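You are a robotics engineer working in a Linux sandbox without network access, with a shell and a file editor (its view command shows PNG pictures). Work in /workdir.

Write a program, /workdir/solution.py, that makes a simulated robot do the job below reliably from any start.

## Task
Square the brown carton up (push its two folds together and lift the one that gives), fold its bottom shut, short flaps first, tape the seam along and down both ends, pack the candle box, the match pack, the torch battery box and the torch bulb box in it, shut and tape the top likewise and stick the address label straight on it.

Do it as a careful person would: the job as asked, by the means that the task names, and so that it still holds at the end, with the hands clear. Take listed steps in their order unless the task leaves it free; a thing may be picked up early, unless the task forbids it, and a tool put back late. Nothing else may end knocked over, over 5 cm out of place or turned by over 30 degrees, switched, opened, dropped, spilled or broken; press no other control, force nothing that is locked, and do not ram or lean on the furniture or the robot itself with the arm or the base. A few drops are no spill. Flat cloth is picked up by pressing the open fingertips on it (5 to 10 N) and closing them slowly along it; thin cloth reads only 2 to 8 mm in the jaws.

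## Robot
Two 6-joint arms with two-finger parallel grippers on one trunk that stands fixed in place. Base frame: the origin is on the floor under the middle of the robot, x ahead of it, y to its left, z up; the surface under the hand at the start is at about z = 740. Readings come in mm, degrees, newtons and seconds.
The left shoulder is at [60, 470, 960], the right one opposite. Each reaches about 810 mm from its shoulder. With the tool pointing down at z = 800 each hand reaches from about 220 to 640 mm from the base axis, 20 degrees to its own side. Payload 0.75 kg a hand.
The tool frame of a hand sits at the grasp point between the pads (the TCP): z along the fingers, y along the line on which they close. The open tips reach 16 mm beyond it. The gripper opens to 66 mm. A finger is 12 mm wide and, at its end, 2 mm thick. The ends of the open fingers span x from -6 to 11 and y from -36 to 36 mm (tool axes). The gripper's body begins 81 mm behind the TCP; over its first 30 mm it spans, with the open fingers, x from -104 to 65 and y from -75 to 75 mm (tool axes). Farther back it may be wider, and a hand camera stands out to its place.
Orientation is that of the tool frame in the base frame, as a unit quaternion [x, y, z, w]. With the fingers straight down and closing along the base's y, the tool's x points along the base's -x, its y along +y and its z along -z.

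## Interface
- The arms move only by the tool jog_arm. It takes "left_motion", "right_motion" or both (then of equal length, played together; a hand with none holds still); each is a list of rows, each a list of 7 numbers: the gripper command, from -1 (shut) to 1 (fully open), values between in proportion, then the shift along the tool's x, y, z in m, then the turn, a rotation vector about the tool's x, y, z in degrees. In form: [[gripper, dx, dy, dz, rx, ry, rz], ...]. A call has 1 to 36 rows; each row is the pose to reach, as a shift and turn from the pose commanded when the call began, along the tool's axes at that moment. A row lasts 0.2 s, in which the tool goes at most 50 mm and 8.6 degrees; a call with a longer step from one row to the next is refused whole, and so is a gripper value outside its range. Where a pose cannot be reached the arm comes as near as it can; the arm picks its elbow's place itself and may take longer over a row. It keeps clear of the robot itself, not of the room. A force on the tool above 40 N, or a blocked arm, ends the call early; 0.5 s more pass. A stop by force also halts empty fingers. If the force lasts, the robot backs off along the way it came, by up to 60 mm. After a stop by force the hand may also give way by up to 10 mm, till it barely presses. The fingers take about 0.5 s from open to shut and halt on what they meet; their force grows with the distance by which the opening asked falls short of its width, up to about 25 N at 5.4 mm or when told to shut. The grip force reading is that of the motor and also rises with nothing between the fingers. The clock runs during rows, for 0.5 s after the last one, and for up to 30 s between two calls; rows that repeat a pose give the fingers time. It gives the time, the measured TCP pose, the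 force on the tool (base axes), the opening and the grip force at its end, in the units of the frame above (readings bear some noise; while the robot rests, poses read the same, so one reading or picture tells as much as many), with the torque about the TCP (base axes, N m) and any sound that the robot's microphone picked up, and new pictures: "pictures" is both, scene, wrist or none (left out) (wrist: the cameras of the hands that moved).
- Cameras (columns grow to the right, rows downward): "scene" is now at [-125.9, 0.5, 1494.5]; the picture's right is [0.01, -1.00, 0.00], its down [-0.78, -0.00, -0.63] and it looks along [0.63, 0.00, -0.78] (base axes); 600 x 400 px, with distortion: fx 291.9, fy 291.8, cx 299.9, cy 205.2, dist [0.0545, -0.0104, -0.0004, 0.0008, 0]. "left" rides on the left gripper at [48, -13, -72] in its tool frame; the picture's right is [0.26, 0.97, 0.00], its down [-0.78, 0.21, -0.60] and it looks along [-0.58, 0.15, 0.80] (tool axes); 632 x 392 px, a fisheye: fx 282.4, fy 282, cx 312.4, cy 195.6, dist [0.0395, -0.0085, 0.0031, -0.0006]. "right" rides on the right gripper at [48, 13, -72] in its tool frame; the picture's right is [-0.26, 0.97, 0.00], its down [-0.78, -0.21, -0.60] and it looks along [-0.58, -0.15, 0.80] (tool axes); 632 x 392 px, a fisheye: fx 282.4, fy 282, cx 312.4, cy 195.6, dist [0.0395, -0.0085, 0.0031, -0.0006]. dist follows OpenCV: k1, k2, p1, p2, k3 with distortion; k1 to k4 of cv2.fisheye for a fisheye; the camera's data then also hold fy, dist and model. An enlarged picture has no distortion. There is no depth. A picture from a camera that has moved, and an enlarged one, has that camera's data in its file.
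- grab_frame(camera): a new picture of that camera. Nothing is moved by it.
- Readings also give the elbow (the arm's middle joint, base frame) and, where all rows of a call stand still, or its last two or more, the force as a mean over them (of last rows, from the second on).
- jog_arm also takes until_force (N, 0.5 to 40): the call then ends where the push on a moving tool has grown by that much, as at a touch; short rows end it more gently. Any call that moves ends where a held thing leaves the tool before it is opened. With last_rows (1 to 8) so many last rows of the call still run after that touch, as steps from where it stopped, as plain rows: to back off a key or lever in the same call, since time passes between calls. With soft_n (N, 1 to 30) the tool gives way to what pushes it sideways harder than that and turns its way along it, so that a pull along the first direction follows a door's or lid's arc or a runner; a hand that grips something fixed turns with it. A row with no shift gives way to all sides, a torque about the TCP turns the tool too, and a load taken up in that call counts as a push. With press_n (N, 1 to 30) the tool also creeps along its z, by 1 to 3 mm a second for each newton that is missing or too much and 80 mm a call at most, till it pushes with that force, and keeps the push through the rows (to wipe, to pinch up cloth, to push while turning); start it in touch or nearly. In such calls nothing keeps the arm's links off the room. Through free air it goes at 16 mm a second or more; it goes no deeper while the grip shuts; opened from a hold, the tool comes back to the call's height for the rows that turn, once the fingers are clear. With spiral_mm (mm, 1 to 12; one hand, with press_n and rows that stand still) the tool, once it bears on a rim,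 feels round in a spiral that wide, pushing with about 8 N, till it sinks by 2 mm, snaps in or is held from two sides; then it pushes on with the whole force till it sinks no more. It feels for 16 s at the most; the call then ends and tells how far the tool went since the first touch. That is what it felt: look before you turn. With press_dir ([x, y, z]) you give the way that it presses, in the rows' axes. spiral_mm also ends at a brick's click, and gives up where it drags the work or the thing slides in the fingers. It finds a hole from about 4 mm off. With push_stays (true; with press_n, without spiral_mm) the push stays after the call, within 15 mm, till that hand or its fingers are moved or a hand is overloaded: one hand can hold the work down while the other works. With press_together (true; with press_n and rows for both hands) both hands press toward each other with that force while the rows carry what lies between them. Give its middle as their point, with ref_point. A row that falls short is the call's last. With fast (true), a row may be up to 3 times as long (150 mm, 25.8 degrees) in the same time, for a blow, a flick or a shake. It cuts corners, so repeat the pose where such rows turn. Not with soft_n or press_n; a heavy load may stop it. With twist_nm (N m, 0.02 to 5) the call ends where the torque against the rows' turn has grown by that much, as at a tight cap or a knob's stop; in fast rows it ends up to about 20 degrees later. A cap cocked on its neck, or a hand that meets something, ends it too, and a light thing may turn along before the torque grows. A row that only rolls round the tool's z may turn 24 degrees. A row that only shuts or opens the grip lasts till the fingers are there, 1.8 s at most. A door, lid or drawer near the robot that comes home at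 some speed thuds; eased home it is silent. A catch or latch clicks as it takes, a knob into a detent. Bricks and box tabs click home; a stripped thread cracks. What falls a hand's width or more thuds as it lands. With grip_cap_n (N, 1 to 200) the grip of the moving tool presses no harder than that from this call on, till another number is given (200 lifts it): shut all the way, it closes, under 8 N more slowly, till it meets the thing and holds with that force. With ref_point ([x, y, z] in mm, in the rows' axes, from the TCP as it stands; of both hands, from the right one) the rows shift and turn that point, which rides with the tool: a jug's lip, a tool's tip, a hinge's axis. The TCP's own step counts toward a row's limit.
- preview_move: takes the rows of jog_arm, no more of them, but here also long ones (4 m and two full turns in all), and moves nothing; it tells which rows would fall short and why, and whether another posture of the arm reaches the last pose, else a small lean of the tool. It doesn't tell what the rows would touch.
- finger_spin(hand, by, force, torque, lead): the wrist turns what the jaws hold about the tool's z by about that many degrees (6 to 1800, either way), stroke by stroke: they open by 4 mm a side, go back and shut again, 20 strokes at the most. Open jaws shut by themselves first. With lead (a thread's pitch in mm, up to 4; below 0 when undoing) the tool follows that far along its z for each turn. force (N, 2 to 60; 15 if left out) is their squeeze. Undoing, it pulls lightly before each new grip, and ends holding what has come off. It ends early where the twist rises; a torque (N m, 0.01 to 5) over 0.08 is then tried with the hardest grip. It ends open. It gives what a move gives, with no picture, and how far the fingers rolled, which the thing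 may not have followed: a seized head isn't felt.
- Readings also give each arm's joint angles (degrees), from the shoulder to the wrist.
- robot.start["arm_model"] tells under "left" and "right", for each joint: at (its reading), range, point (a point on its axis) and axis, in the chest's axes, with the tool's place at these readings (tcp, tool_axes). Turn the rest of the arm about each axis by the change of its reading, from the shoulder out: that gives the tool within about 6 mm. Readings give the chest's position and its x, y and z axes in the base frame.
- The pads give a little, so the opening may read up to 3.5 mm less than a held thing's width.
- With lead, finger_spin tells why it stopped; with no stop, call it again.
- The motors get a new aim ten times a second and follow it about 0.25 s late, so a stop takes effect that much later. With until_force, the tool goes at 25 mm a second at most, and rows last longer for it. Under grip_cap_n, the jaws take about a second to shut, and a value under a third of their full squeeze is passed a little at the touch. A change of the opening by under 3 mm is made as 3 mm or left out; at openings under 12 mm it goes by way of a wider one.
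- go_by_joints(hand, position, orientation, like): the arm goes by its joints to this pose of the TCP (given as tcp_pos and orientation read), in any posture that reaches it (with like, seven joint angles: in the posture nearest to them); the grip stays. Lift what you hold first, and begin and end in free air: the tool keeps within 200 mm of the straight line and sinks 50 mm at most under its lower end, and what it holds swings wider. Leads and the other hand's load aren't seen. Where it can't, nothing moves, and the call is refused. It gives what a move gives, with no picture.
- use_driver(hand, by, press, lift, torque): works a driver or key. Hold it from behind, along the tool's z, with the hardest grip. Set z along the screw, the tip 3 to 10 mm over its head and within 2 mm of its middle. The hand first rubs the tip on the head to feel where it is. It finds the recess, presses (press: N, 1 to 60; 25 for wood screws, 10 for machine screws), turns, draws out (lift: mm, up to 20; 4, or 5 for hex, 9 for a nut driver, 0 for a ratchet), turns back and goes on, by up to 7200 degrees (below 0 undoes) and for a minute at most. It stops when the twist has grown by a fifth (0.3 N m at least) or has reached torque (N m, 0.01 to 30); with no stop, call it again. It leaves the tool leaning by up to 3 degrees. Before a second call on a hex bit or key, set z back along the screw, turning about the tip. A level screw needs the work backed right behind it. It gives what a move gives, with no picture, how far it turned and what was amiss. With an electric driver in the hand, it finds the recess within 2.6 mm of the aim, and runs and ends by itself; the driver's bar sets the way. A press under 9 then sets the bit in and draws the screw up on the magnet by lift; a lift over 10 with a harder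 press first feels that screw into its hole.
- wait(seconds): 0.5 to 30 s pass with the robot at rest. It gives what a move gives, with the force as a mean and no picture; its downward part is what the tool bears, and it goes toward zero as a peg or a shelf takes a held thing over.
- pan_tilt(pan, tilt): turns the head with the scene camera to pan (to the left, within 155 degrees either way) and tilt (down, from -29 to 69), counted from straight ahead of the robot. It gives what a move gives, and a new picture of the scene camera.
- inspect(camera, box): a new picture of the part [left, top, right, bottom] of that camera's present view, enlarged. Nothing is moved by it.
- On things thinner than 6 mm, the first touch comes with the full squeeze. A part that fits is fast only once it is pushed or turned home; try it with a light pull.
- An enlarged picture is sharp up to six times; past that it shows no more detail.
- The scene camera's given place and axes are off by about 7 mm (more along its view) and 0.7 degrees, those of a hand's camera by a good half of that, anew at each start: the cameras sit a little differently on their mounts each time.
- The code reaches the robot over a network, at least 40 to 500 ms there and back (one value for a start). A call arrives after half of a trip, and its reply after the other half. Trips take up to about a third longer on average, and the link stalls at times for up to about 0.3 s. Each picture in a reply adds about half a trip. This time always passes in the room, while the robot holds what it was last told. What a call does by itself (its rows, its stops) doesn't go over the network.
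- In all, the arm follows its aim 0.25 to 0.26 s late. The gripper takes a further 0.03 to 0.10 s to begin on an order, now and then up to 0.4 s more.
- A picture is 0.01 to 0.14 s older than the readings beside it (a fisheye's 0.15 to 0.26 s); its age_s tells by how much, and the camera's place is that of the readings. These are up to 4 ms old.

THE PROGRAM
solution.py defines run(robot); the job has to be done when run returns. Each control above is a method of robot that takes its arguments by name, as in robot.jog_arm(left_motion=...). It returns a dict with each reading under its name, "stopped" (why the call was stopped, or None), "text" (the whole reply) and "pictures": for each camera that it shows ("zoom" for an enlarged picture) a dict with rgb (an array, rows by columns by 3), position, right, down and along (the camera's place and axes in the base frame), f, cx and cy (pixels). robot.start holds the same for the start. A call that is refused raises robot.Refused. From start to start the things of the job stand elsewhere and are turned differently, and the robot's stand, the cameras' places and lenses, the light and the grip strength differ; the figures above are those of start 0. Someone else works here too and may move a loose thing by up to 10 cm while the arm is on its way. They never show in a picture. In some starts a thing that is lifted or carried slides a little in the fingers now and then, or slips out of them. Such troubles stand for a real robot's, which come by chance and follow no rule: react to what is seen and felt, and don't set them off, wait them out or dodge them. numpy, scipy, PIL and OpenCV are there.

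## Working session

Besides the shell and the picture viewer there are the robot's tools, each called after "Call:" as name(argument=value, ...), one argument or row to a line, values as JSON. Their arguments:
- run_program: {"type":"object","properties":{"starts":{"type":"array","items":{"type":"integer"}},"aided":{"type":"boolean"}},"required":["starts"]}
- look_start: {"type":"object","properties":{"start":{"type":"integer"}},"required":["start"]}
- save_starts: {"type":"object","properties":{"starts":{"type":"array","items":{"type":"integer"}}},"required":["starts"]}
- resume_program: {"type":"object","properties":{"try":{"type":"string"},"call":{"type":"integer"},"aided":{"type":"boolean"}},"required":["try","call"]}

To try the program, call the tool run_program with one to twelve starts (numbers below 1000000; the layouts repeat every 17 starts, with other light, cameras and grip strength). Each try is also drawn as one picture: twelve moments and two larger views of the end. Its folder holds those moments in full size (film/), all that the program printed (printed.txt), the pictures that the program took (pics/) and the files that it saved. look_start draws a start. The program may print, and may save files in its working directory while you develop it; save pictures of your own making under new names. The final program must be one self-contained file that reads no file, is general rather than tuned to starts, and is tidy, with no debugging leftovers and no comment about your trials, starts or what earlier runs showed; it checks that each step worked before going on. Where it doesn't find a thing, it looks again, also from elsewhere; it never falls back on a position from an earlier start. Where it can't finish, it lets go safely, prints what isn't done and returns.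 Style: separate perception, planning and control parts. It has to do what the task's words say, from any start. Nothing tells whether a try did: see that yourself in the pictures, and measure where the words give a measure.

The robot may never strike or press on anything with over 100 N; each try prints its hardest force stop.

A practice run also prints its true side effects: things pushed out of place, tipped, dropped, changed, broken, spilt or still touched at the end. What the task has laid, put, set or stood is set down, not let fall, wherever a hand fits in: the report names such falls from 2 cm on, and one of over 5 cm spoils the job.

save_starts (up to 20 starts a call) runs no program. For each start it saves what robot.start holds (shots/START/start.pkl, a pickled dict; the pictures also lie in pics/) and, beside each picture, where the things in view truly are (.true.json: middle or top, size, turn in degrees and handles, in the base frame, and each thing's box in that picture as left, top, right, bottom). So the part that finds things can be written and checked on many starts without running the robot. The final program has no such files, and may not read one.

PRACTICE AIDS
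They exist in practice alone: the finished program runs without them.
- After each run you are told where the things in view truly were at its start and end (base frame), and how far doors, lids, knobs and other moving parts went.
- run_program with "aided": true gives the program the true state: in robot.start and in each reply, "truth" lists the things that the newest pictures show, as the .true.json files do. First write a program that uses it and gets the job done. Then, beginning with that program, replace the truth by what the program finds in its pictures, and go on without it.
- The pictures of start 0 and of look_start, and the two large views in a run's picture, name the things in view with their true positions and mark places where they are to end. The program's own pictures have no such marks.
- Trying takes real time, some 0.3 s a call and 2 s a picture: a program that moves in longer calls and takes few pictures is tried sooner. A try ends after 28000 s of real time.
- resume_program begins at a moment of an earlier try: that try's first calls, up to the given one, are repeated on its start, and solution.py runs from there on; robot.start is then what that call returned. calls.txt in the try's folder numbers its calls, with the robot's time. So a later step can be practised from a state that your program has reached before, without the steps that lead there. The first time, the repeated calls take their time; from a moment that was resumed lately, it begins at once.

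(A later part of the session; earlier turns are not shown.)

```bash
cd /workdir; cat src/00_base.py src/10_arm.py src/20_control.py src/30_things.py
```

```text
"""Squares a flat carton up, tapes its bottom, packs four boxes, tapes its top and labels it.

Lengths are in mm and angles in degrees, in the robot's base frame.
Parts: geometry, arm model, control, perception, planning, the steps of the job.
"""
import cv2
import numpy as np
from scipy.optimize import least_squares
from scipy.spatial.transform import Rotation


class Failed(Exception):
    """A step did not work."""


# ------------------------------------------------------------------ geometry

def vec(*values):
    return np.array(values, float)


X, Y, Z = np.eye(3)


def unit(v):
    return np.asarray(v, float) / np.linalg.norm(v)


def rot(axis, angle):
    return cv2.Rodrigues(unit(axis) * np.radians(angle))[0]


def rotvec(R):
    return Rotation.from_matrix(R).as_rotvec(degrees=True)


def sin(angle):
    return np.sin(np.radians(angle))


def cos(angle):
    return np.cos(np.radians(angle))


def wrap(angle, period=360):
    return (angle + period / 2) % period - period / 2


def heading(azimuth):
    return vec(cos(azimuth), sin(azimuth), 0)


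def azimuth(v):
    return np.degrees(np.arctan2(v[1], v[0]))


def tilt(towards, lean, roll=0):
    """Tool axes: fingers down, then leaning to point towards an azimuth; at roll 0 the jaws are level."""
    return rot(Z, towards) @ rot(Y, -lean) @ np.diag([-1., 1, -1]) @ rot(Z, roll)


def by_tip(point, R, offset=(2.5, 0, 16)):
    """Tool pose that puts the fingertips (or another point of the tool) at a point."""
    return point - R @ offset, R


def shifted(pose, shift):
    return (pose[0] + shift,) + tuple(pose[1:])


def turned(pose, pivot, R):
    return pivot + R @ (pose[0] - pivot), R @ pose[1]


# ----------------------------------------------------------------- arm model

SHOULDER = {'left': vec(60, 470, 960), 'right': vec(60, -470, 960)}
MIRROR = {'left': vec(-1, 1, 1, -1, 1, -1), 'right': np.ones(6)}
UPPER_ARM, FOREARM, HAND, CRANK = 305.85, 300., 199.7, 11.22
LOWEST = vec(-175, -104, 20, -175, -105, -175)
HIGHEST = vec(175, 70, 178, 175, 126, 175)
STIFFNESS = vec(65, 400, 340, 16, 56, 16)      # N m for a radian between command and joint


def forward(side, q):
    """Tool pose at these joint angles."""
    q = q * MIRROR[side]
    waist = rot(Z, q[0])
    forearm = waist @ rot(Y, q[1] + q[2])
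    R = forearm @ rot(Z, q[3]) @ rot(Y, q[4]) @ rot(Z, q[5])
    elbow = SHOULDER[side] + waist @ rot(Y, q[1] + CRANK) @ Z * UPPER_ARM
    return elbow + forearm[:, 2] * FOREARM + R[:, 2] * HAND, R


def postures(side, pose):
    """Joint angles of the two wrist postures that give a pose; a pose too far off is taken at full stretch."""
    d = pose[0] - HAND * pose[1][:, 2] - SHOULDER[side]
    c = (d @ d - UPPER_ARM ** 2 - FOREARM ** 2) / (2 * UPPER_ARM * FOREARM)
    bend = np.degrees(np.arccos(np.clip(c, -1, 1)))
    lift = np.degrees(np.arctan2(np.hypot(d[0], d[1]), d[2])
                      - np.arctan2(FOREARM * sin(bend), UPPER_ARM + FOREARM * cos(bend)))
    W = (rot(Z, azimuth(d)) @ rot(Y, lift + bend)).T @ pose[1]
    q = vec(azimuth(d), lift - CRANK, bend + CRANK, azimuth(W[:, 2]),
            np.degrees(np.arccos(np.clip(W[2, 2], -1, 1))), azimuth([-W[2, 0], W[2, 1]]))
    flipped = q * (1, 1, 1, 1, -1, 1) + (0, 0, 0, 180, 0, 180)
    return [wrap(x) * MIRROR[side] for x in (q, flipped)]


def inverse(side, pose, near):
    """Joint angles for a pose that follow on from the given ones."""
    return min((near + wrap(q - near) for q in postures(side, pose)), key=lambda q: abs(q - near).sum())


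def margin(q):
    """How far the joints are from their ends."""
    return min((q - LOWEST).min(), (HIGHEST - q).min())


def trailing(q, sliding):
    """How far the joints trail their command, from friction (sliding: -1 to 1 a joint) and gravity."""
    elbow = UPPER_ARM * sin(q[1] + CRANK)
    load = (2.26 * elbow + 1.35 * FOREARM * sin(q[1] + q[2])
            + 90 * (sin(q[1] + q[2]) * cos(q[4]) + cos(q[1] + q[2]) * sin(q[4]) * cos(q[3]))) / 1000
    friction = vec(.17, .25 + .7 * abs(load), .45, .18, .2, .17)
    return sliding * friction + vec(0, -1.23 * load, -.5, 0, 0, 0)


def giving(side, q, force, offset):
    """How far the command must lead the joints for a point of the tool to push with a force."""
    def point(angles):
        p, R = forward(side, angles)
        return p + R @ offset
    levers = np.array([point(q + nudge) - point(q) for nudge in np.eye(6) * .01]) / np.radians(.01)
    return np.degrees(levers @ force / 1000 / STIFFNESS)


# ------------------------------------------------------------------- control

ROWS_PER_CALL, ROW_MM, ROW_DEGREES = 36, 48, 8.3


def blend(a, b, share):
    """The pose a share of the way from a to b."""
    turn = Rotation.from_rotvec(rotvec(a[1].T @ b[1]) * share, degrees=True).as_matrix()
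    return a[0] + (b[0] - a[0]) * share, a[1] @ turn


def steps_between(a, b, mm, degrees):
    return max(1, int(np.ceil(max(np.linalg.norm(b[0] - a[0]) / mm,
                                  np.linalg.norm(rotvec(a[1].T @ b[1])) / degrees) - 1e-6)))


class Arm:
    """One arm: where it is (pose), where it is meant to be (goal) and what it was last told (order)."""

    def __init__(self, side, reply):
        self.side = side
        self.read(reply)
        self.sliding, self.trim = np.zeros(6), np.zeros(6)
        self.goal = self.pose
        self.order = forward(side, self.q + trailing(self.q, self.sliding))
        self.grip = 1. if self.width > 60 else -1.
        self.push = None        # (force, point of the tool) to keep up while moving in contact

    def read(self, reply):
        get = lambda name: np.array(reply[f'{self.side}_{name}'], float)
        self.pose = get('tcp_pos'), Rotation.from_quat(get('orientation')).as_matrix()
        self.q = inverse(self.side, self.pose, np.delete(get('joint angles'), 2))
        self.force, self.width = get('force'), float(get('width'))

    def point(self, offset=(2.5, 0, 16)):
        """Where the fingertips, or another point of the tool, are read to be."""
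        return self.pose[0] + self.pose[1] @ offset

    def error(self):
        return self.pose[0] - self.goal[0]

    def orders(self, poses):
        """Commands that make the joints, which trail them, pass through these poses."""
        q, result = inverse(self.side, self.goal, self.q), []
        for pose in poses:
            before, q = q, inverse(self.side, pose, q)
            self.sliding = np.clip(self.sliding + (q - before) / .15, -1, 1)
            led = q + trailing(q, self.sliding) + self.trim
            if self.push:
                led += giving(self.side, q, *self.push)
            led[2] = max(led[2], LOWEST[2] - 2)
            result.append(forward(self.side, led))
        return result

    def learn(self):
        """After a move through free air: takes what is left of the error into the trim."""
        miss = inverse(self.side, self.goal, self.q) - self.q
        if abs(self.q[4]) < 15:
            miss[[3, 5]] = 0
        self.trim = np.clip(self.trim + .6 * miss, -1.5, 1.5)

    def rest(self):
        """The robot has made the measured pose its command."""
        self.goal = self.order = self.pose
        self.sliding = np.zeros(6)

    def swing(self, pose, flip=False, start=None, count=12):
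        """Poses along a straight line to a pose, with the wrist joints turning evenly."""
        q0 = self.q if start is None else start
        q1, p0 = postures(self.side, pose)[flip], forward(self.side, q0)[0]
        return [(p0 + (pose[0] - p0) * k, forward(self.side, q0 + (q1 - q0) * k)[1])
                for k in np.linspace(0, 1, count + 1)[1:]]


class Control:
    """Moves both arms along paths. A waypoint is (position, axes) or (position, axes, grip)."""

    def __init__(self, robot):
        self.robot = robot
        self.left, self.right = Arm('left', robot.start), Arm('right', robot.start)

    def call(self, name, **arguments):
        reply = getattr(self.robot, name)(**arguments)
        self.left.read(reply)
        self.right.read(reply)
        return reply

    def send(self, rows, **options):
        """Sends commanded poses, {arm: [(position, axes, grip)]}; returns why they were cut short, or None."""
        count = len(next(iter(rows.values())))
        for first in range(0, count, ROWS_PER_CALL):
            motions = {}
            for arm, poses in rows.items():
                p0, R0 = arm.order
                motions[arm.side + '_motion'] = [
                    [float(x) for x in (grip, *(R0.T @ (p - p0) / 1000), *rotvec(R0.T @ R))]
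                    for p, R, grip in poses[first:first + ROWS_PER_CALL]]
            reply = self.call('jog_arm', **motions, pictures='none', **options)
            for arm, poses in rows.items():
                *arm.order, arm.grip = poses[first:first + ROWS_PER_CALL][-1]
            cut = reply['stopped'] or ('out of reach' if 'short by' in reply['text'] else None)
            if cut or 'press_n' in options:
                for arm in rows:
                    arm.rest()
            if cut:
                return cut
        return None

    @staticmethod
    def sample(paths, starts, mm, degrees):
        """Divides paths of equally many waypoints into steps that the arms take together."""
        result, now = {arm: [] for arm in paths}, {arm: (*starts[arm], arm.grip) for arm in paths}
        for waypoints in zip(*paths.values()):
            count = max(steps_between(now[arm], to, mm, degrees) for arm, to in zip(paths, waypoints))
            for arm, to in zip(paths, waypoints):
                grip = to[2] if len(to) > 2 else now[arm][2]
                result[arm] += [(*blend(now[arm], to, (k + 1) / count), grip) for k in range(count)]
                now[arm] = (to[0], to[1], grip)
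        return result

    def move(self, paths, speed=25, turn=6, free=True, pause=0, **options):
        """Follows {arm: waypoints} at so many mm and degrees a row. In free air (free) the arms' trim
        is learnt; otherwise it is kept, and a goal inside a thing presses on it like a spring."""
        if free:
            for arm in paths:
                arm.goal, arm.push = arm.pose, None
        wanted = self.sample(paths, {arm: arm.goal for arm in paths}, speed, turn)
        orders = {arm: [(*order, step[2]) for order, step in zip(arm.orders(steps), steps)]
                  for arm, steps in wanted.items()}
        rows = self.sample(orders, {arm: arm.order for arm in paths}, ROW_MM, ROW_DEGREES)
        for arm, steps in wanted.items():
            arm.goal = steps[-1][:2]
        cut = self.send({arm: poses + poses[-1:] * pause for arm, poses in rows.items()}, **options)
        if free and not cut:
            for arm in paths:
                arm.learn()
        return cut

    def reach(self, paths, within=2.5, **options):
        """Moves through free air and corrects until the arms are read to be at the last waypoints."""
        for attempt in range(4):
            cut = self.move(paths, **options)
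            paths = {arm: path[-1:] for arm, path in paths.items()}
            miss = max(np.linalg.norm(arm.pose[0] - path[0][0]) for arm, path in paths.items())
            if cut or miss < within or (attempt == 0 and miss > 35):
                break
        if miss > within + 12:
            raise Failed(f'an arm stayed {miss:.0f} mm off its place ({cut})')

    def jump(self, arm, pose, flip=False):
        """Goes to a pose by the joints, which may change the wrist's posture. Only for wide free air."""
        like = np.insert(postures(arm.side, pose)[flip], 2, 0)
        reply = self.call('go_by_joints', hand=arm.side, position=pose[0].tolist(), like=like.tolist(),
                          orientation=Rotation.from_matrix(pose[1]).as_quat().tolist())
        arm.goal = arm.order = pose
        if reply['stopped']:
            arm.rest()
            raise Failed(f'an arm was stopped: {reply["stopped"]}')

    def shift(self, arm, by, **options):
        return self.move({arm: [shifted(arm.goal, by)]}, **options)

    def grip(self, arm, value, rows=3, **options):
        return self.send({arm: [(*arm.order, value)] * rows}, **options)

    def press(self, arm, direction, force, rows=10, **options):
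        """Lets the robot creep along a direction until it pushes with this force."""
        way = [float(x) for x in arm.order[1].T @ unit(direction)]
        return self.send({arm: [(*arm.order, arm.grip)] * rows}, press_n=force, press_dir=way, **options)

    def creep(self, arm, direction, limit, offset=(2.5, 0, 16), step=3, stall=4.5):
        """Steps along a direction until a point of the tool lags its goal; returns whether it did."""
        lag, before = 0, arm.point(offset) @ direction
        for _ in range(int((limit + stall) / step) + 1):
            if self.shift(arm, direction * step, free=False):
                return True
            now = arm.point(offset) @ direction
            lag, before = max(0, lag + .87 * step - (now - before)), now
            if lag > stall:
                return True
        return False



# -------------------------------------------------------------------- things

TABLE = 740.
FLAP = 80.                          # from a flap's crease to its edge
HALF_LONG, HALF_WIDE = 117., 82.    # from the carton's middle to the creases of its short and long flaps
BOTTOM_UP, UPRIGHT = 182., 104.     # height of the upper long creases when it stands on its flaps or its bottom


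class Frame:
    """A place on the table with a turn: s runs along e1, t along e2."""

    def __init__(self, centre, yaw):
        self.centre, self.yaw = vec(centre[0], centre[1], TABLE), yaw
        self.e1, self.e2 = heading(yaw), heading(yaw + 90)

    def at(self, s, t, height=0):
        return self.centre + s * self.e1 + t * self.e2 + height * Z

    def local(self, point):
        d = point - self.centre
        return vec(d @ self.e1, d @ self.e2, d[2])
```

```bash
cd /workdir
cat src/45_tape.py src/50_gun.py src/55_flip.py dev/common.py dev/a1.py dev/a2.py dev/a3.py b.sh v.sh k.py
```

```text
ROLLER = 12.        # radius of the tape gun's roller
HALF_SEAM = 118.    # from the middle of the closed carton to the outside of an end wall
TAPE_FORCE = 5.5    # N on the roller


class Taping:
    """Runs the gun in the right hand up the far end wall, along the seam and down the near end wall.

    The roller's place is (s, z): along the seam and above the top. The gun's slope is how far it
    leans, with its handle behind the roller (positive) or ahead of it."""

    def __init__(self, control, top, way, grasp):
        self.control, self.arm = control, control.right
        self.top, self.way, self.grasp = top, way, grasp
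        self.offset = -grasp[1].T @ grasp[0]
        self.across, self.aside = np.cross(way, Z), 0.

    def pose(self, s, z, slope):
        nose = sin(slope) * self.way - cos(slope) * Z
        blade = -sin(slope) * Z - cos(slope) * self.way
        G = np.column_stack([nose, blade, np.cross(nose, blade)])
        return self.top + s * self.way + z * Z + self.aside * self.across + G @ self.grasp[0], G @ self.grasp[1]

    def place(self):
        d = self.arm.point(self.offset) - self.top
        return d @ self.way, d[2]

    def roll(self, s, z, slope, towards, force=TAPE_FORCE):
        """Moves the roller to a place while it pushes; returns where it got to."""
        self.arm.push = force * towards, self.offset
        cut = self.control.move({self.arm: [self.pose(s, z, slope)]}, speed=4, turn=2.5, free=False)
        log('   roll %.0f %.0f %.0f' % (s, z, slope), '-> %.1f %.1f y %.1f' % (*self.place(), (self.arm.point(self.offset) - self.top) @ np.cross(self.way, Z)), ii(self.arm.force), 'w %.1f' % self.arm.width)
        if cut:
            raise Failed(f'the tape gun was stopped: {cut}')
        self.aside -= .5 * (self.arm.point(self.offset) - self.top) @ self.across
        return self.place()

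    def up_far_wall(self, slope=40):
        wall = -HALF_SEAM - ROLLER
        self.control.reach({self.arm: [self.pose(wall - 45, 0, slope), self.pose(wall - 30, -62, slope)]}, speed=12, turn=4)
        self.control.reach({self.arm: [self.pose(wall - 20, -62, slope)]}, speed=5)
        if not self.control.creep(self.arm, self.way, 40, self.offset):
            raise Failed('the roller did not meet the far wall')
        self.wall = self.place()[0]
        for height in (-62, -58, -44, -30, -16):
            s, z = self.roll(self.wall, height, slope, self.way)
            if s > self.wall + 16:
                raise Failed('the carton gave way to the roller')
        pressed, height = s, -10
        while s < pressed + 7:
            height += 3
            s, z = self.roll(self.wall, height, slope, self.way)
            if height > 30:
                raise Failed('the roller did not get over the top edge')
        self.arm.goal = self.pose(s, z, slope)
        self.level = self.roll(s + 5, z - 3, slope, -Z, 2)[1]
        for slope, force in ((30, 3), (18, 4), (6, 5)):
            self.level = self.roll(s + 7, self.level, slope, -Z, force)[1]

    def along_top(self, end, start_slope, end_slope):
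        start = self.place()[0]
        count = int((end - start) / 20) + 1
        for k in np.arange(1, count + 1) / count:
            slope = start_slope + (end_slope - start_slope) * k
            _, z = self.roll(start + (end - start) * k, self.level, slope, -Z)
            if abs(z - self.level) > 12:
                raise Failed('the roller left the top')
            self.level = z

    def down_near_wall(self, slope=-70):
        s, z = self.place()
        self.aside = 0.
        clear = HALF_SEAM + ROLLER + 18
        self.control.move({self.arm: [self.pose(s + 8, z + 18, -10), self.pose(clear - 10, z + 22, -45),
                                      self.pose(clear + 5, z + 10, slope)]}, speed=10, turn=4)
        self.control.reach({self.arm: [self.pose(clear + 5, z - 20, slope)]}, speed=8)
        if not self.control.creep(self.arm, -self.way, 45, self.offset):
            raise Failed('the roller did not meet the near wall')
        wall = self.place()[0]
        for depth in (20, 24, 40, 56, 72):
            s, z = self.roll(wall, self.level - depth, slope, -self.way)
            if s < wall - 20:
                raise Failed('the carton gave way to the roller')
        return wall, z


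GRASP_ON_GUN = vec(-180, 32, -3)                # from the roller, in the gun's axes
ROLLER_ON_GUN = vec(141.5, -50.5, 0)            # from the gun's middle
GUN_HELD = GRASP_ON_GUN, tilt(0, 48, 180)       # the gun settles in the jaws until its handle meets the palm


def gun_grasp(gun, lean=28):
    G = rot(Z, gun.yaw)
    return gun.at(0, 0, 29) + G @ (ROLLER_ON_GUN + GRASP_ON_GUN), G @ tilt(0, lean, 180)


def lay_gun(control, gun):
    arm, pose = control.right, gun_grasp(gun)
    control.move({arm: arm.swing(shifted(gun_grasp(gun, 40), Z * 230))}, speed=20, turn=5)
    control.reach({arm: [shifted(gun_grasp(gun, 40), Z * 70)]}, speed=15)
    control.move({arm: [shifted(gun_grasp(gun, 36), Z * 30), shifted(pose, Z * 3)]}, speed=5, turn=2, free=False, pause=2)
    control.grip(arm, .6)
    control.move({arm: [shifted(arm.pose, Z * 60), shifted(pose, Z * 200)]}, speed=15)


SQUEEZE = 8.    # N between the fingertips that carry the carton


def turn_over(control, carton, place):
    """Takes the carton between the shut fingertips of both hands, by its end walls, and rolls both wrists."""
    hands = {control.left: (-1, -15, 128, -1), control.right: (1, 180, 72, 1)}     # end, azimuth, first roll, sense

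    def poses(frame, height, gap=-3, lean=43, rolled=0):
        result = {}
        for arm, (end, towards, roll, sense) in hands.items():
            R = tilt(frame.yaw + towards, lean, roll + sense * rolled)
            result[arm] = (*by_tip(frame.at(end * (HALF_LONG + 6 + gap), 0, height), R), -1)
        return result

    def follow(steps, **options):
        return control.move({arm: [step[arm] for step in steps] for arm in hands}, free=False, **options)

    for arm, pose in poses(carton, 260, 50).items():
        log(postures(arm.side,pose)[0])
        control.move({arm: [(*step, -1) for step in arm.swing(pose)]}, turn=8)
    control.reach({arm: [poses(carton, 170, 45)[arm], poses(carton, 104, 22)[arm]] for arm in hands}, speed=15)
    follow([poses(carton, 104, 0)], speed=5)
    for arm, (end, *_) in hands.items():
        arm.push = -end * SQUEEZE * carton.e1, (2.5, 0, 16)
    follow([poses(carton, 104)], pause=2); peek(carton.at(0,0,130),80); arms('squeeze',*hands)
    follow([poses(carton, 135), poses(place, 185)], speed=8); peek(carton.at(0,0,130),80)
    steps, rolled = [], 0
    for angle in range(10, 181, 10):
        lean = 43 + 22 * min(1, angle / 30, (180 - angle) / 30)
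        rolled += 10 / sin(lean)
        steps.append(poses(place, 185, lean=lean, rolled=rolled))
    for k in (0,6,12):
        follow(steps[k:k+6], turn=5); peek(place.at(0,0,130),80); arms('turn %d %s %s'%(rolled,control.left.q,control.right.q),*hands)
    follow([poses(place, 110, rolled=rolled), poses(place, 80, rolled=rolled)], speed=5, pause=1); peek(place.at(0,0,130),80)
    for arm in hands:
        arm.push = None
    follow([poses(place, 80, 25, rolled=rolled), poses(place, 240, 60, rolled=rolled)], speed=8); peek(place.at(0,0,130),80)

# ---- development aids
import pickle, base64
np.set_printoptions(precision=1, suppress=True, linewidth=200)
def ii(v): return '(' + ','.join('%d' % round(x) for x in v) + ')'
class Counted:
    def __init__(s, robot, n): s.r = robot; s.n = n; s.start = robot.start; s.Refused = robot.Refused; s.truth = {}; s.scene = None; s.note(robot.start)
    def note(s, r):
        s.reply = r
        if r.get('truth'): s.truth = {t['name'].replace('brown carton ', ''): t for t in r['truth']}
    def __getattr__(s, name):
        def f(**k):
            r = getattr(s.r, name)(**k); s.note(r)
            s.n += 1
            if r.get('stopped') or 'short by' in r['text']: log('  !#%d' % s.n, str(r.get('stopped'))[:110], [l[:140] for l in r['text'].split('\n') if 'short by' in l])
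            if r.get('sound'): log('  SOUND #%d' % s.n, r['sound'])
            if 'pan_tilt' == name: s.scene = r['pictures']['scene']
            return r
        return f
LOG = open('log.txt', 'w')
def log(*a, **k): print(*a, **k, file=LOG, flush=True)
def begin(robot, make):
    global RB
    if STATE is None:
        RB = Counted(robot, CALL0); return make(RB)
    n, job = pickle.loads(base64.b64decode(STATE)); RB = Counted(robot, n)
    return restore(job)
def restore(d):
    if isinstance(d, tuple) and len(d) == 3 and d[0] == 'OBJ':
        if d[2] is None: return MADE[d[1][1]]
        o = object.__new__(globals()[d[1][0]]); MADE[d[1][1]] = o; o.__dict__.update({k: restore(v) for k, v in d[2].items()}); return o
    if isinstance(d, str) and d == 'ROBOT': return RB
    if isinstance(d, dict): return {k: restore(v) for k, v in d.items()}
    if isinstance(d, list): return [restore(v) for v in d]
    return d
MADE = {}
def flat(o, seen):
    if isinstance(o, Counted): return 'ROBOT'
    if type(o).__name__ in globals() and hasattr(o, '__dict__') and not callable(o):
        key = (type(o).__name__, id(o))
        if key in seen: return ('OBJ', key, None)
        seen.add(key); return ('OBJ', key, {k: flat(v, seen) for k, v in o.__dict__.items()})
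    if isinstance(o, dict): return {k: flat(v, seen) for k, v in o.items()}
    if isinstance(o, list): return [flat(v, seen) for v in o]
    return o
def mark(tag, job):
    pickle.dump((RB.n, flat(job, set())), open('state_%s.pkl' % tag, 'wb')); log('== %s @%d' % (tag, RB.n))
def tline():
    o = []
    for n, t in sorted(RB.truth.items()):
        if 'moves' in t:
            if t['now'] != 0: o.append('%s=%d' % (''.join(x[0] for x in n.split()), t['now']))
        elif n == 'brown carton' or 'gun' in n: o.append('%s %s y%d t%s' % (n.split()[-1], ii(t['centre']), t.get('yaw'), t.get('tilt')))
    return '; '.join(o)
def peek(p, half=55, tag=''):
    if RB.scene is None: RB.scene = RB.grab_frame(camera='scene')['pictures']['scene']
    c = RB.scene; d = np.array(p, float) - c['position']
    u = c['cx'] + c['f'] * (d @ c['right']) / (d @ c['along']); v = c['cy'] + c['f'] * (d @ c['down']) / (d @ c['along'])
    u = min(max(u, half * 1.5), 600 - half * 1.5); v = min(max(v, half), 400 - half)
    RB.inspect(camera='scene', box=[int(x) for x in (u - half * 1.5, v - half, u + half * 1.5, v + half)]); log('   [%s]' % tag, tline())
def arms(tag, *a):
    log('#%d %s' % (RB.n, tag), ' | '.join('%s p%s e%s F%s w%.1f' % (x.side[0], ii(x.pose[0]), ii(x.error()), ii(x.force), x.width) for x in a))
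def guarded(f):
    def run(robot):
        try: f(robot)
        except Exception:
            import traceback; log(traceback.format_exc()[-700:])
    return run
def side_look(c, target, at, az):
    d = unit(target - at); lean = 90 + np.degrees(np.arcsin(d[2])) - 17
    R = tilt(azimuth(d) + az, lean); return at - R @ vec(48, -13, -72), R
def wpeek(side, p, half=50):
    a = getattr(CTL, side); R = a.pose[1]; sg = 1 if side == 'left' else -1
    o = a.pose[0] + R @ vec(48, -13 * sg, -72); r = R @ vec(.26 * sg, .97, 0); dn = R @ vec(-.78, .21 * sg, -.6); al = R @ vec(-.58, .15 * sg, .8)
    d = unit(p - o); th = np.arccos(d @ al); k = 282 * th / np.sin(th); u = 312 + k * (d @ r); v = 196 + k * (d @ dn)
    u = min(max(u, half * 1.5), 632 - half * 1.5); v = min(max(v, half), 392 - half)
    RB.inspect(camera=side, box=[int(x) for x in (u - half * 1.5, v - half, u + half * 1.5, v + half)])
def tcarton():
    t = RB.truth['brown carton']; return t
def tframe():
    RB.grab_frame(camera='scene'); t = RB.truth['brown carton']; i = RB.truth.get('inside')
    return Frame(vec(*t['centre']) + 82 * heading(t['yaw'] + 90), t['yaw'])
def tnow():
    RB.grab_frame(camera='scene'); t = RB.truth['brown carton']; i = RB.truth.get('inside', {}); return '%s y%d t%d in %s' % (ii(t['centre']), t['yaw'], t['tilt'], ii(i.get('top', [0])))
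@guarded
def run(robot):
    c=begin(robot,Control); L,R=c.left,c.right; R.grip=-1; L.grip=.5
    m=vec(357,-247,924); t=heading(141); e2=heading(51)
    c.call('pan_tilt',pan=-27,tilt=45)
    T=Taping(c,m,t,(vec(-180,32,-3),rot(X,0)@tilt(0,48,180)))
    c.jump(R,T.pose(-190,50,10))
    L.rest(); c.press(L,-Z,16,push_stays=True)
    T.up_far_wall(); peek(m-t*100,45); mark('over',[c,T])
    T.along_top(-25,6,0); peek(m)
    L.rest(); c.move({L:[shifted(L.pose,Z*50+t*20)]}); RL=tilt(-88,70); pl=by_tip(m+e2*52-t*5,RL)
    c.move({L:[p+(-1,) for p in L.swing(shifted(pl,vec(-5,130,50)))]})
    T.along_top(95,0,-10); peek(m)
    c.reach({L:[shifted(pl,Z*45),shifted(pl,Z*20)]}); c.press(L,-Z,16,12,push_stays=True); arms('hold',L); peek(m); mark('held',[c,T])
    s,z=T.down_near_wall(); peek(m+t*100,45); mark('down',[c,T])
    for al in (-42,-35,-28): s,_=T.roll(s,z,al,-t,3); peek(m+t*100,45)
    T.roll(s+45,z,-35,t,0); peek(m+t*100,45)
    L.rest(); c.move({L:[shifted(L.pose,Z*50),shifted(L.pose,vec(0,200,90))]})
    c.move({R:[T.pose(s+55,80,-30),T.pose(100,90,-10),T.pose(-120,90,0)]},speed=15,turn=4); peek(m+t*60,50); mark('end',[c,T])
@guarded
def run(robot):
    c,T=begin(robot,Control); L,R=c.left,c.right; m=T.top; t=T.way
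    s,z=127,-62
    for al in (-58,-48,-40): T.roll(s,z,al,-t,4)
    T.aside=0
    c.move({R:[T.pose(s+40,z,-50),T.pose(s+40,50,-50)]},speed=10)
    L.rest(); c.move({L:[shifted(L.pose,Z*50),shifted(L.pose,vec(0,200,90))]})
    c.move({R:[T.pose(100,90,-20),T.pose(-150,110,0)]},speed=15,turn=4); peek(m+t*60,50)
    lay_gun(c,Frame((442,-627),-6)); peek(vec(442,-627,770),50); mark('laid',[c])
    K=Frame((356,-247),-39)
    side={L:-1,R:1}
    def P(a,gap,tt,h): 
        Rr=tilt(K.yaw+(0 if a is L else 180),45,0)
        return (*by_tip(K.at(side[a]*(119+gap),tt,h),Rr,(-6,0,16)),-1)
    for a in (L,R): log(margin(postures(a.side,P(a,20,-20,88))[0]),postures(a.side,P(a,20,-20,88))[0],a.q)
    for a in (L,R): c.move({a:[p+(-1,) for p in a.swing(P(a,50,-20,260))]})
    c.reach({a:[P(a,40,-20,150),P(a,18,-20,88)] for a in (L,R)},speed=15); peek(m-Z*60,75); mark('near',[c,K])
    c.move({a:[P(a,0,-20,88)] for a in (L,R)},speed=5,free=False)
    for a in (L,R): a.push=(-side[a]*8*K.e1,(-6,0,16))
    c.move({a:[P(a,-3,-20,88)] for a in (L,R)},speed=5,free=False,pause=2); arms('squeeze',L,R); peek(m-Z*60,75)
    for tt,h in ((20,100),(50,120),(60,135),(60,160)):
        c.move({a:[P(a,-3,tt,h)] for a in (L,R)},speed=6,free=False,pause=2); arms('lift',L,R); peek(m-Z*60,75)
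    c.call('wait',seconds=2); peek(m-Z*60,75); mark('hang',[c,K])
@guarded
def run(robot):
    c,=begin(robot,Control); L,R=c.left,c.right
    K=tframe()
    def P(a,t,h,gap=-3):
        e=-1 if a is L else 1
        return (*by_tip(K.at(e*(119+gap),t,h+(8 if a is L else -5)),tilt(K.yaw+(0 if a is L else 180),45,0),(-6,0,16)),-1)
    def go(*w,**k):
        cut=c.move({a:[P(a,*x) for x in w] for a in (L,R)},free=False,**k)
        if cut: raise Failed(cut)
    for a in (L,R): c.move({a:[p+(-1,) for p in a.swing(P(a,-58,260,50))]},turn=8)
    c.reach({a:[P(a,-58,170,45),P(a,-58,108,20)] for a in (L,R)},speed=15); go((-58,108,0),speed=5)
    for a,e in ((L,-1),(R,1)): a.push=(-e*7*K.e1,(-6,0,16))
    go((-58,108),pause=2); log(tnow())
    for t,h in ((-35,125),(0,145),(40,165),(80,180),(90,185),(70,160),(60,142)):
        go((t,h),speed=6,pause=2); peek(K.at(0,20,100),80); log(t,h,ii(L.error()),ii(R.error()))
    L.push=R.push=None
    go((60,142,25),(60,260,60),speed=8); peek(K.at(0,20,100),80); mark('lying',[c])
#!/bin/bash
# b.sh NAME [CALL0 | RUN TAG]
cd /workdir; cat src/*.py dev/common.py > solution.py
if [ -n "$3" ]; then python3 - "$2" "$3" >> solution.py <<'P'
import sys,glob,base64,pickle
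f=glob.glob('runs/%s*/state_%s.pkl'%(sys.argv[1],sys.argv[2]))[0]; d=open(f,'rb').read()
print('STATE=%r'%base64.b64encode(d)); print(f.split('/')[1],pickle.loads(d)[0],file=sys.stderr)
P
else echo "STATE=None; CALL0=${2:-0}" >> solution.py; fi
cat dev/$1.py >> solution.py; python3 -m py_compile solution.py
#!/bin/bash
# v.sh COLS SCALE K : log + montage of the last K pictures of the last run
cd /workdir; d=$(ls -d runs/* | tail -1); cut -c1-${W:-190} $d/log.txt | tail -${N:-60}
[ -n "$1" ] && python3 mont.py last $1 $2 $(ls $d/pics | grep png | sort -n | tail -$3 | cut -d_ -f1 | sed 's/^0*\(.\)/\1/' | uniq)
import glob
for f in sorted(glob.glob('/workdir/src/*.py')): exec(open(f).read())
np.set_printoptions(precision=1, suppress=True, linewidth=200)
def ok(side,pose,flip=False):
    q=postures(side,pose)[flip]; d=np.linalg.norm(pose[0]-HAND*pose[1][:,2]-SHOULDER[side])
    return round(min(margin(q),(598-d))), q.round().astype(int)
```

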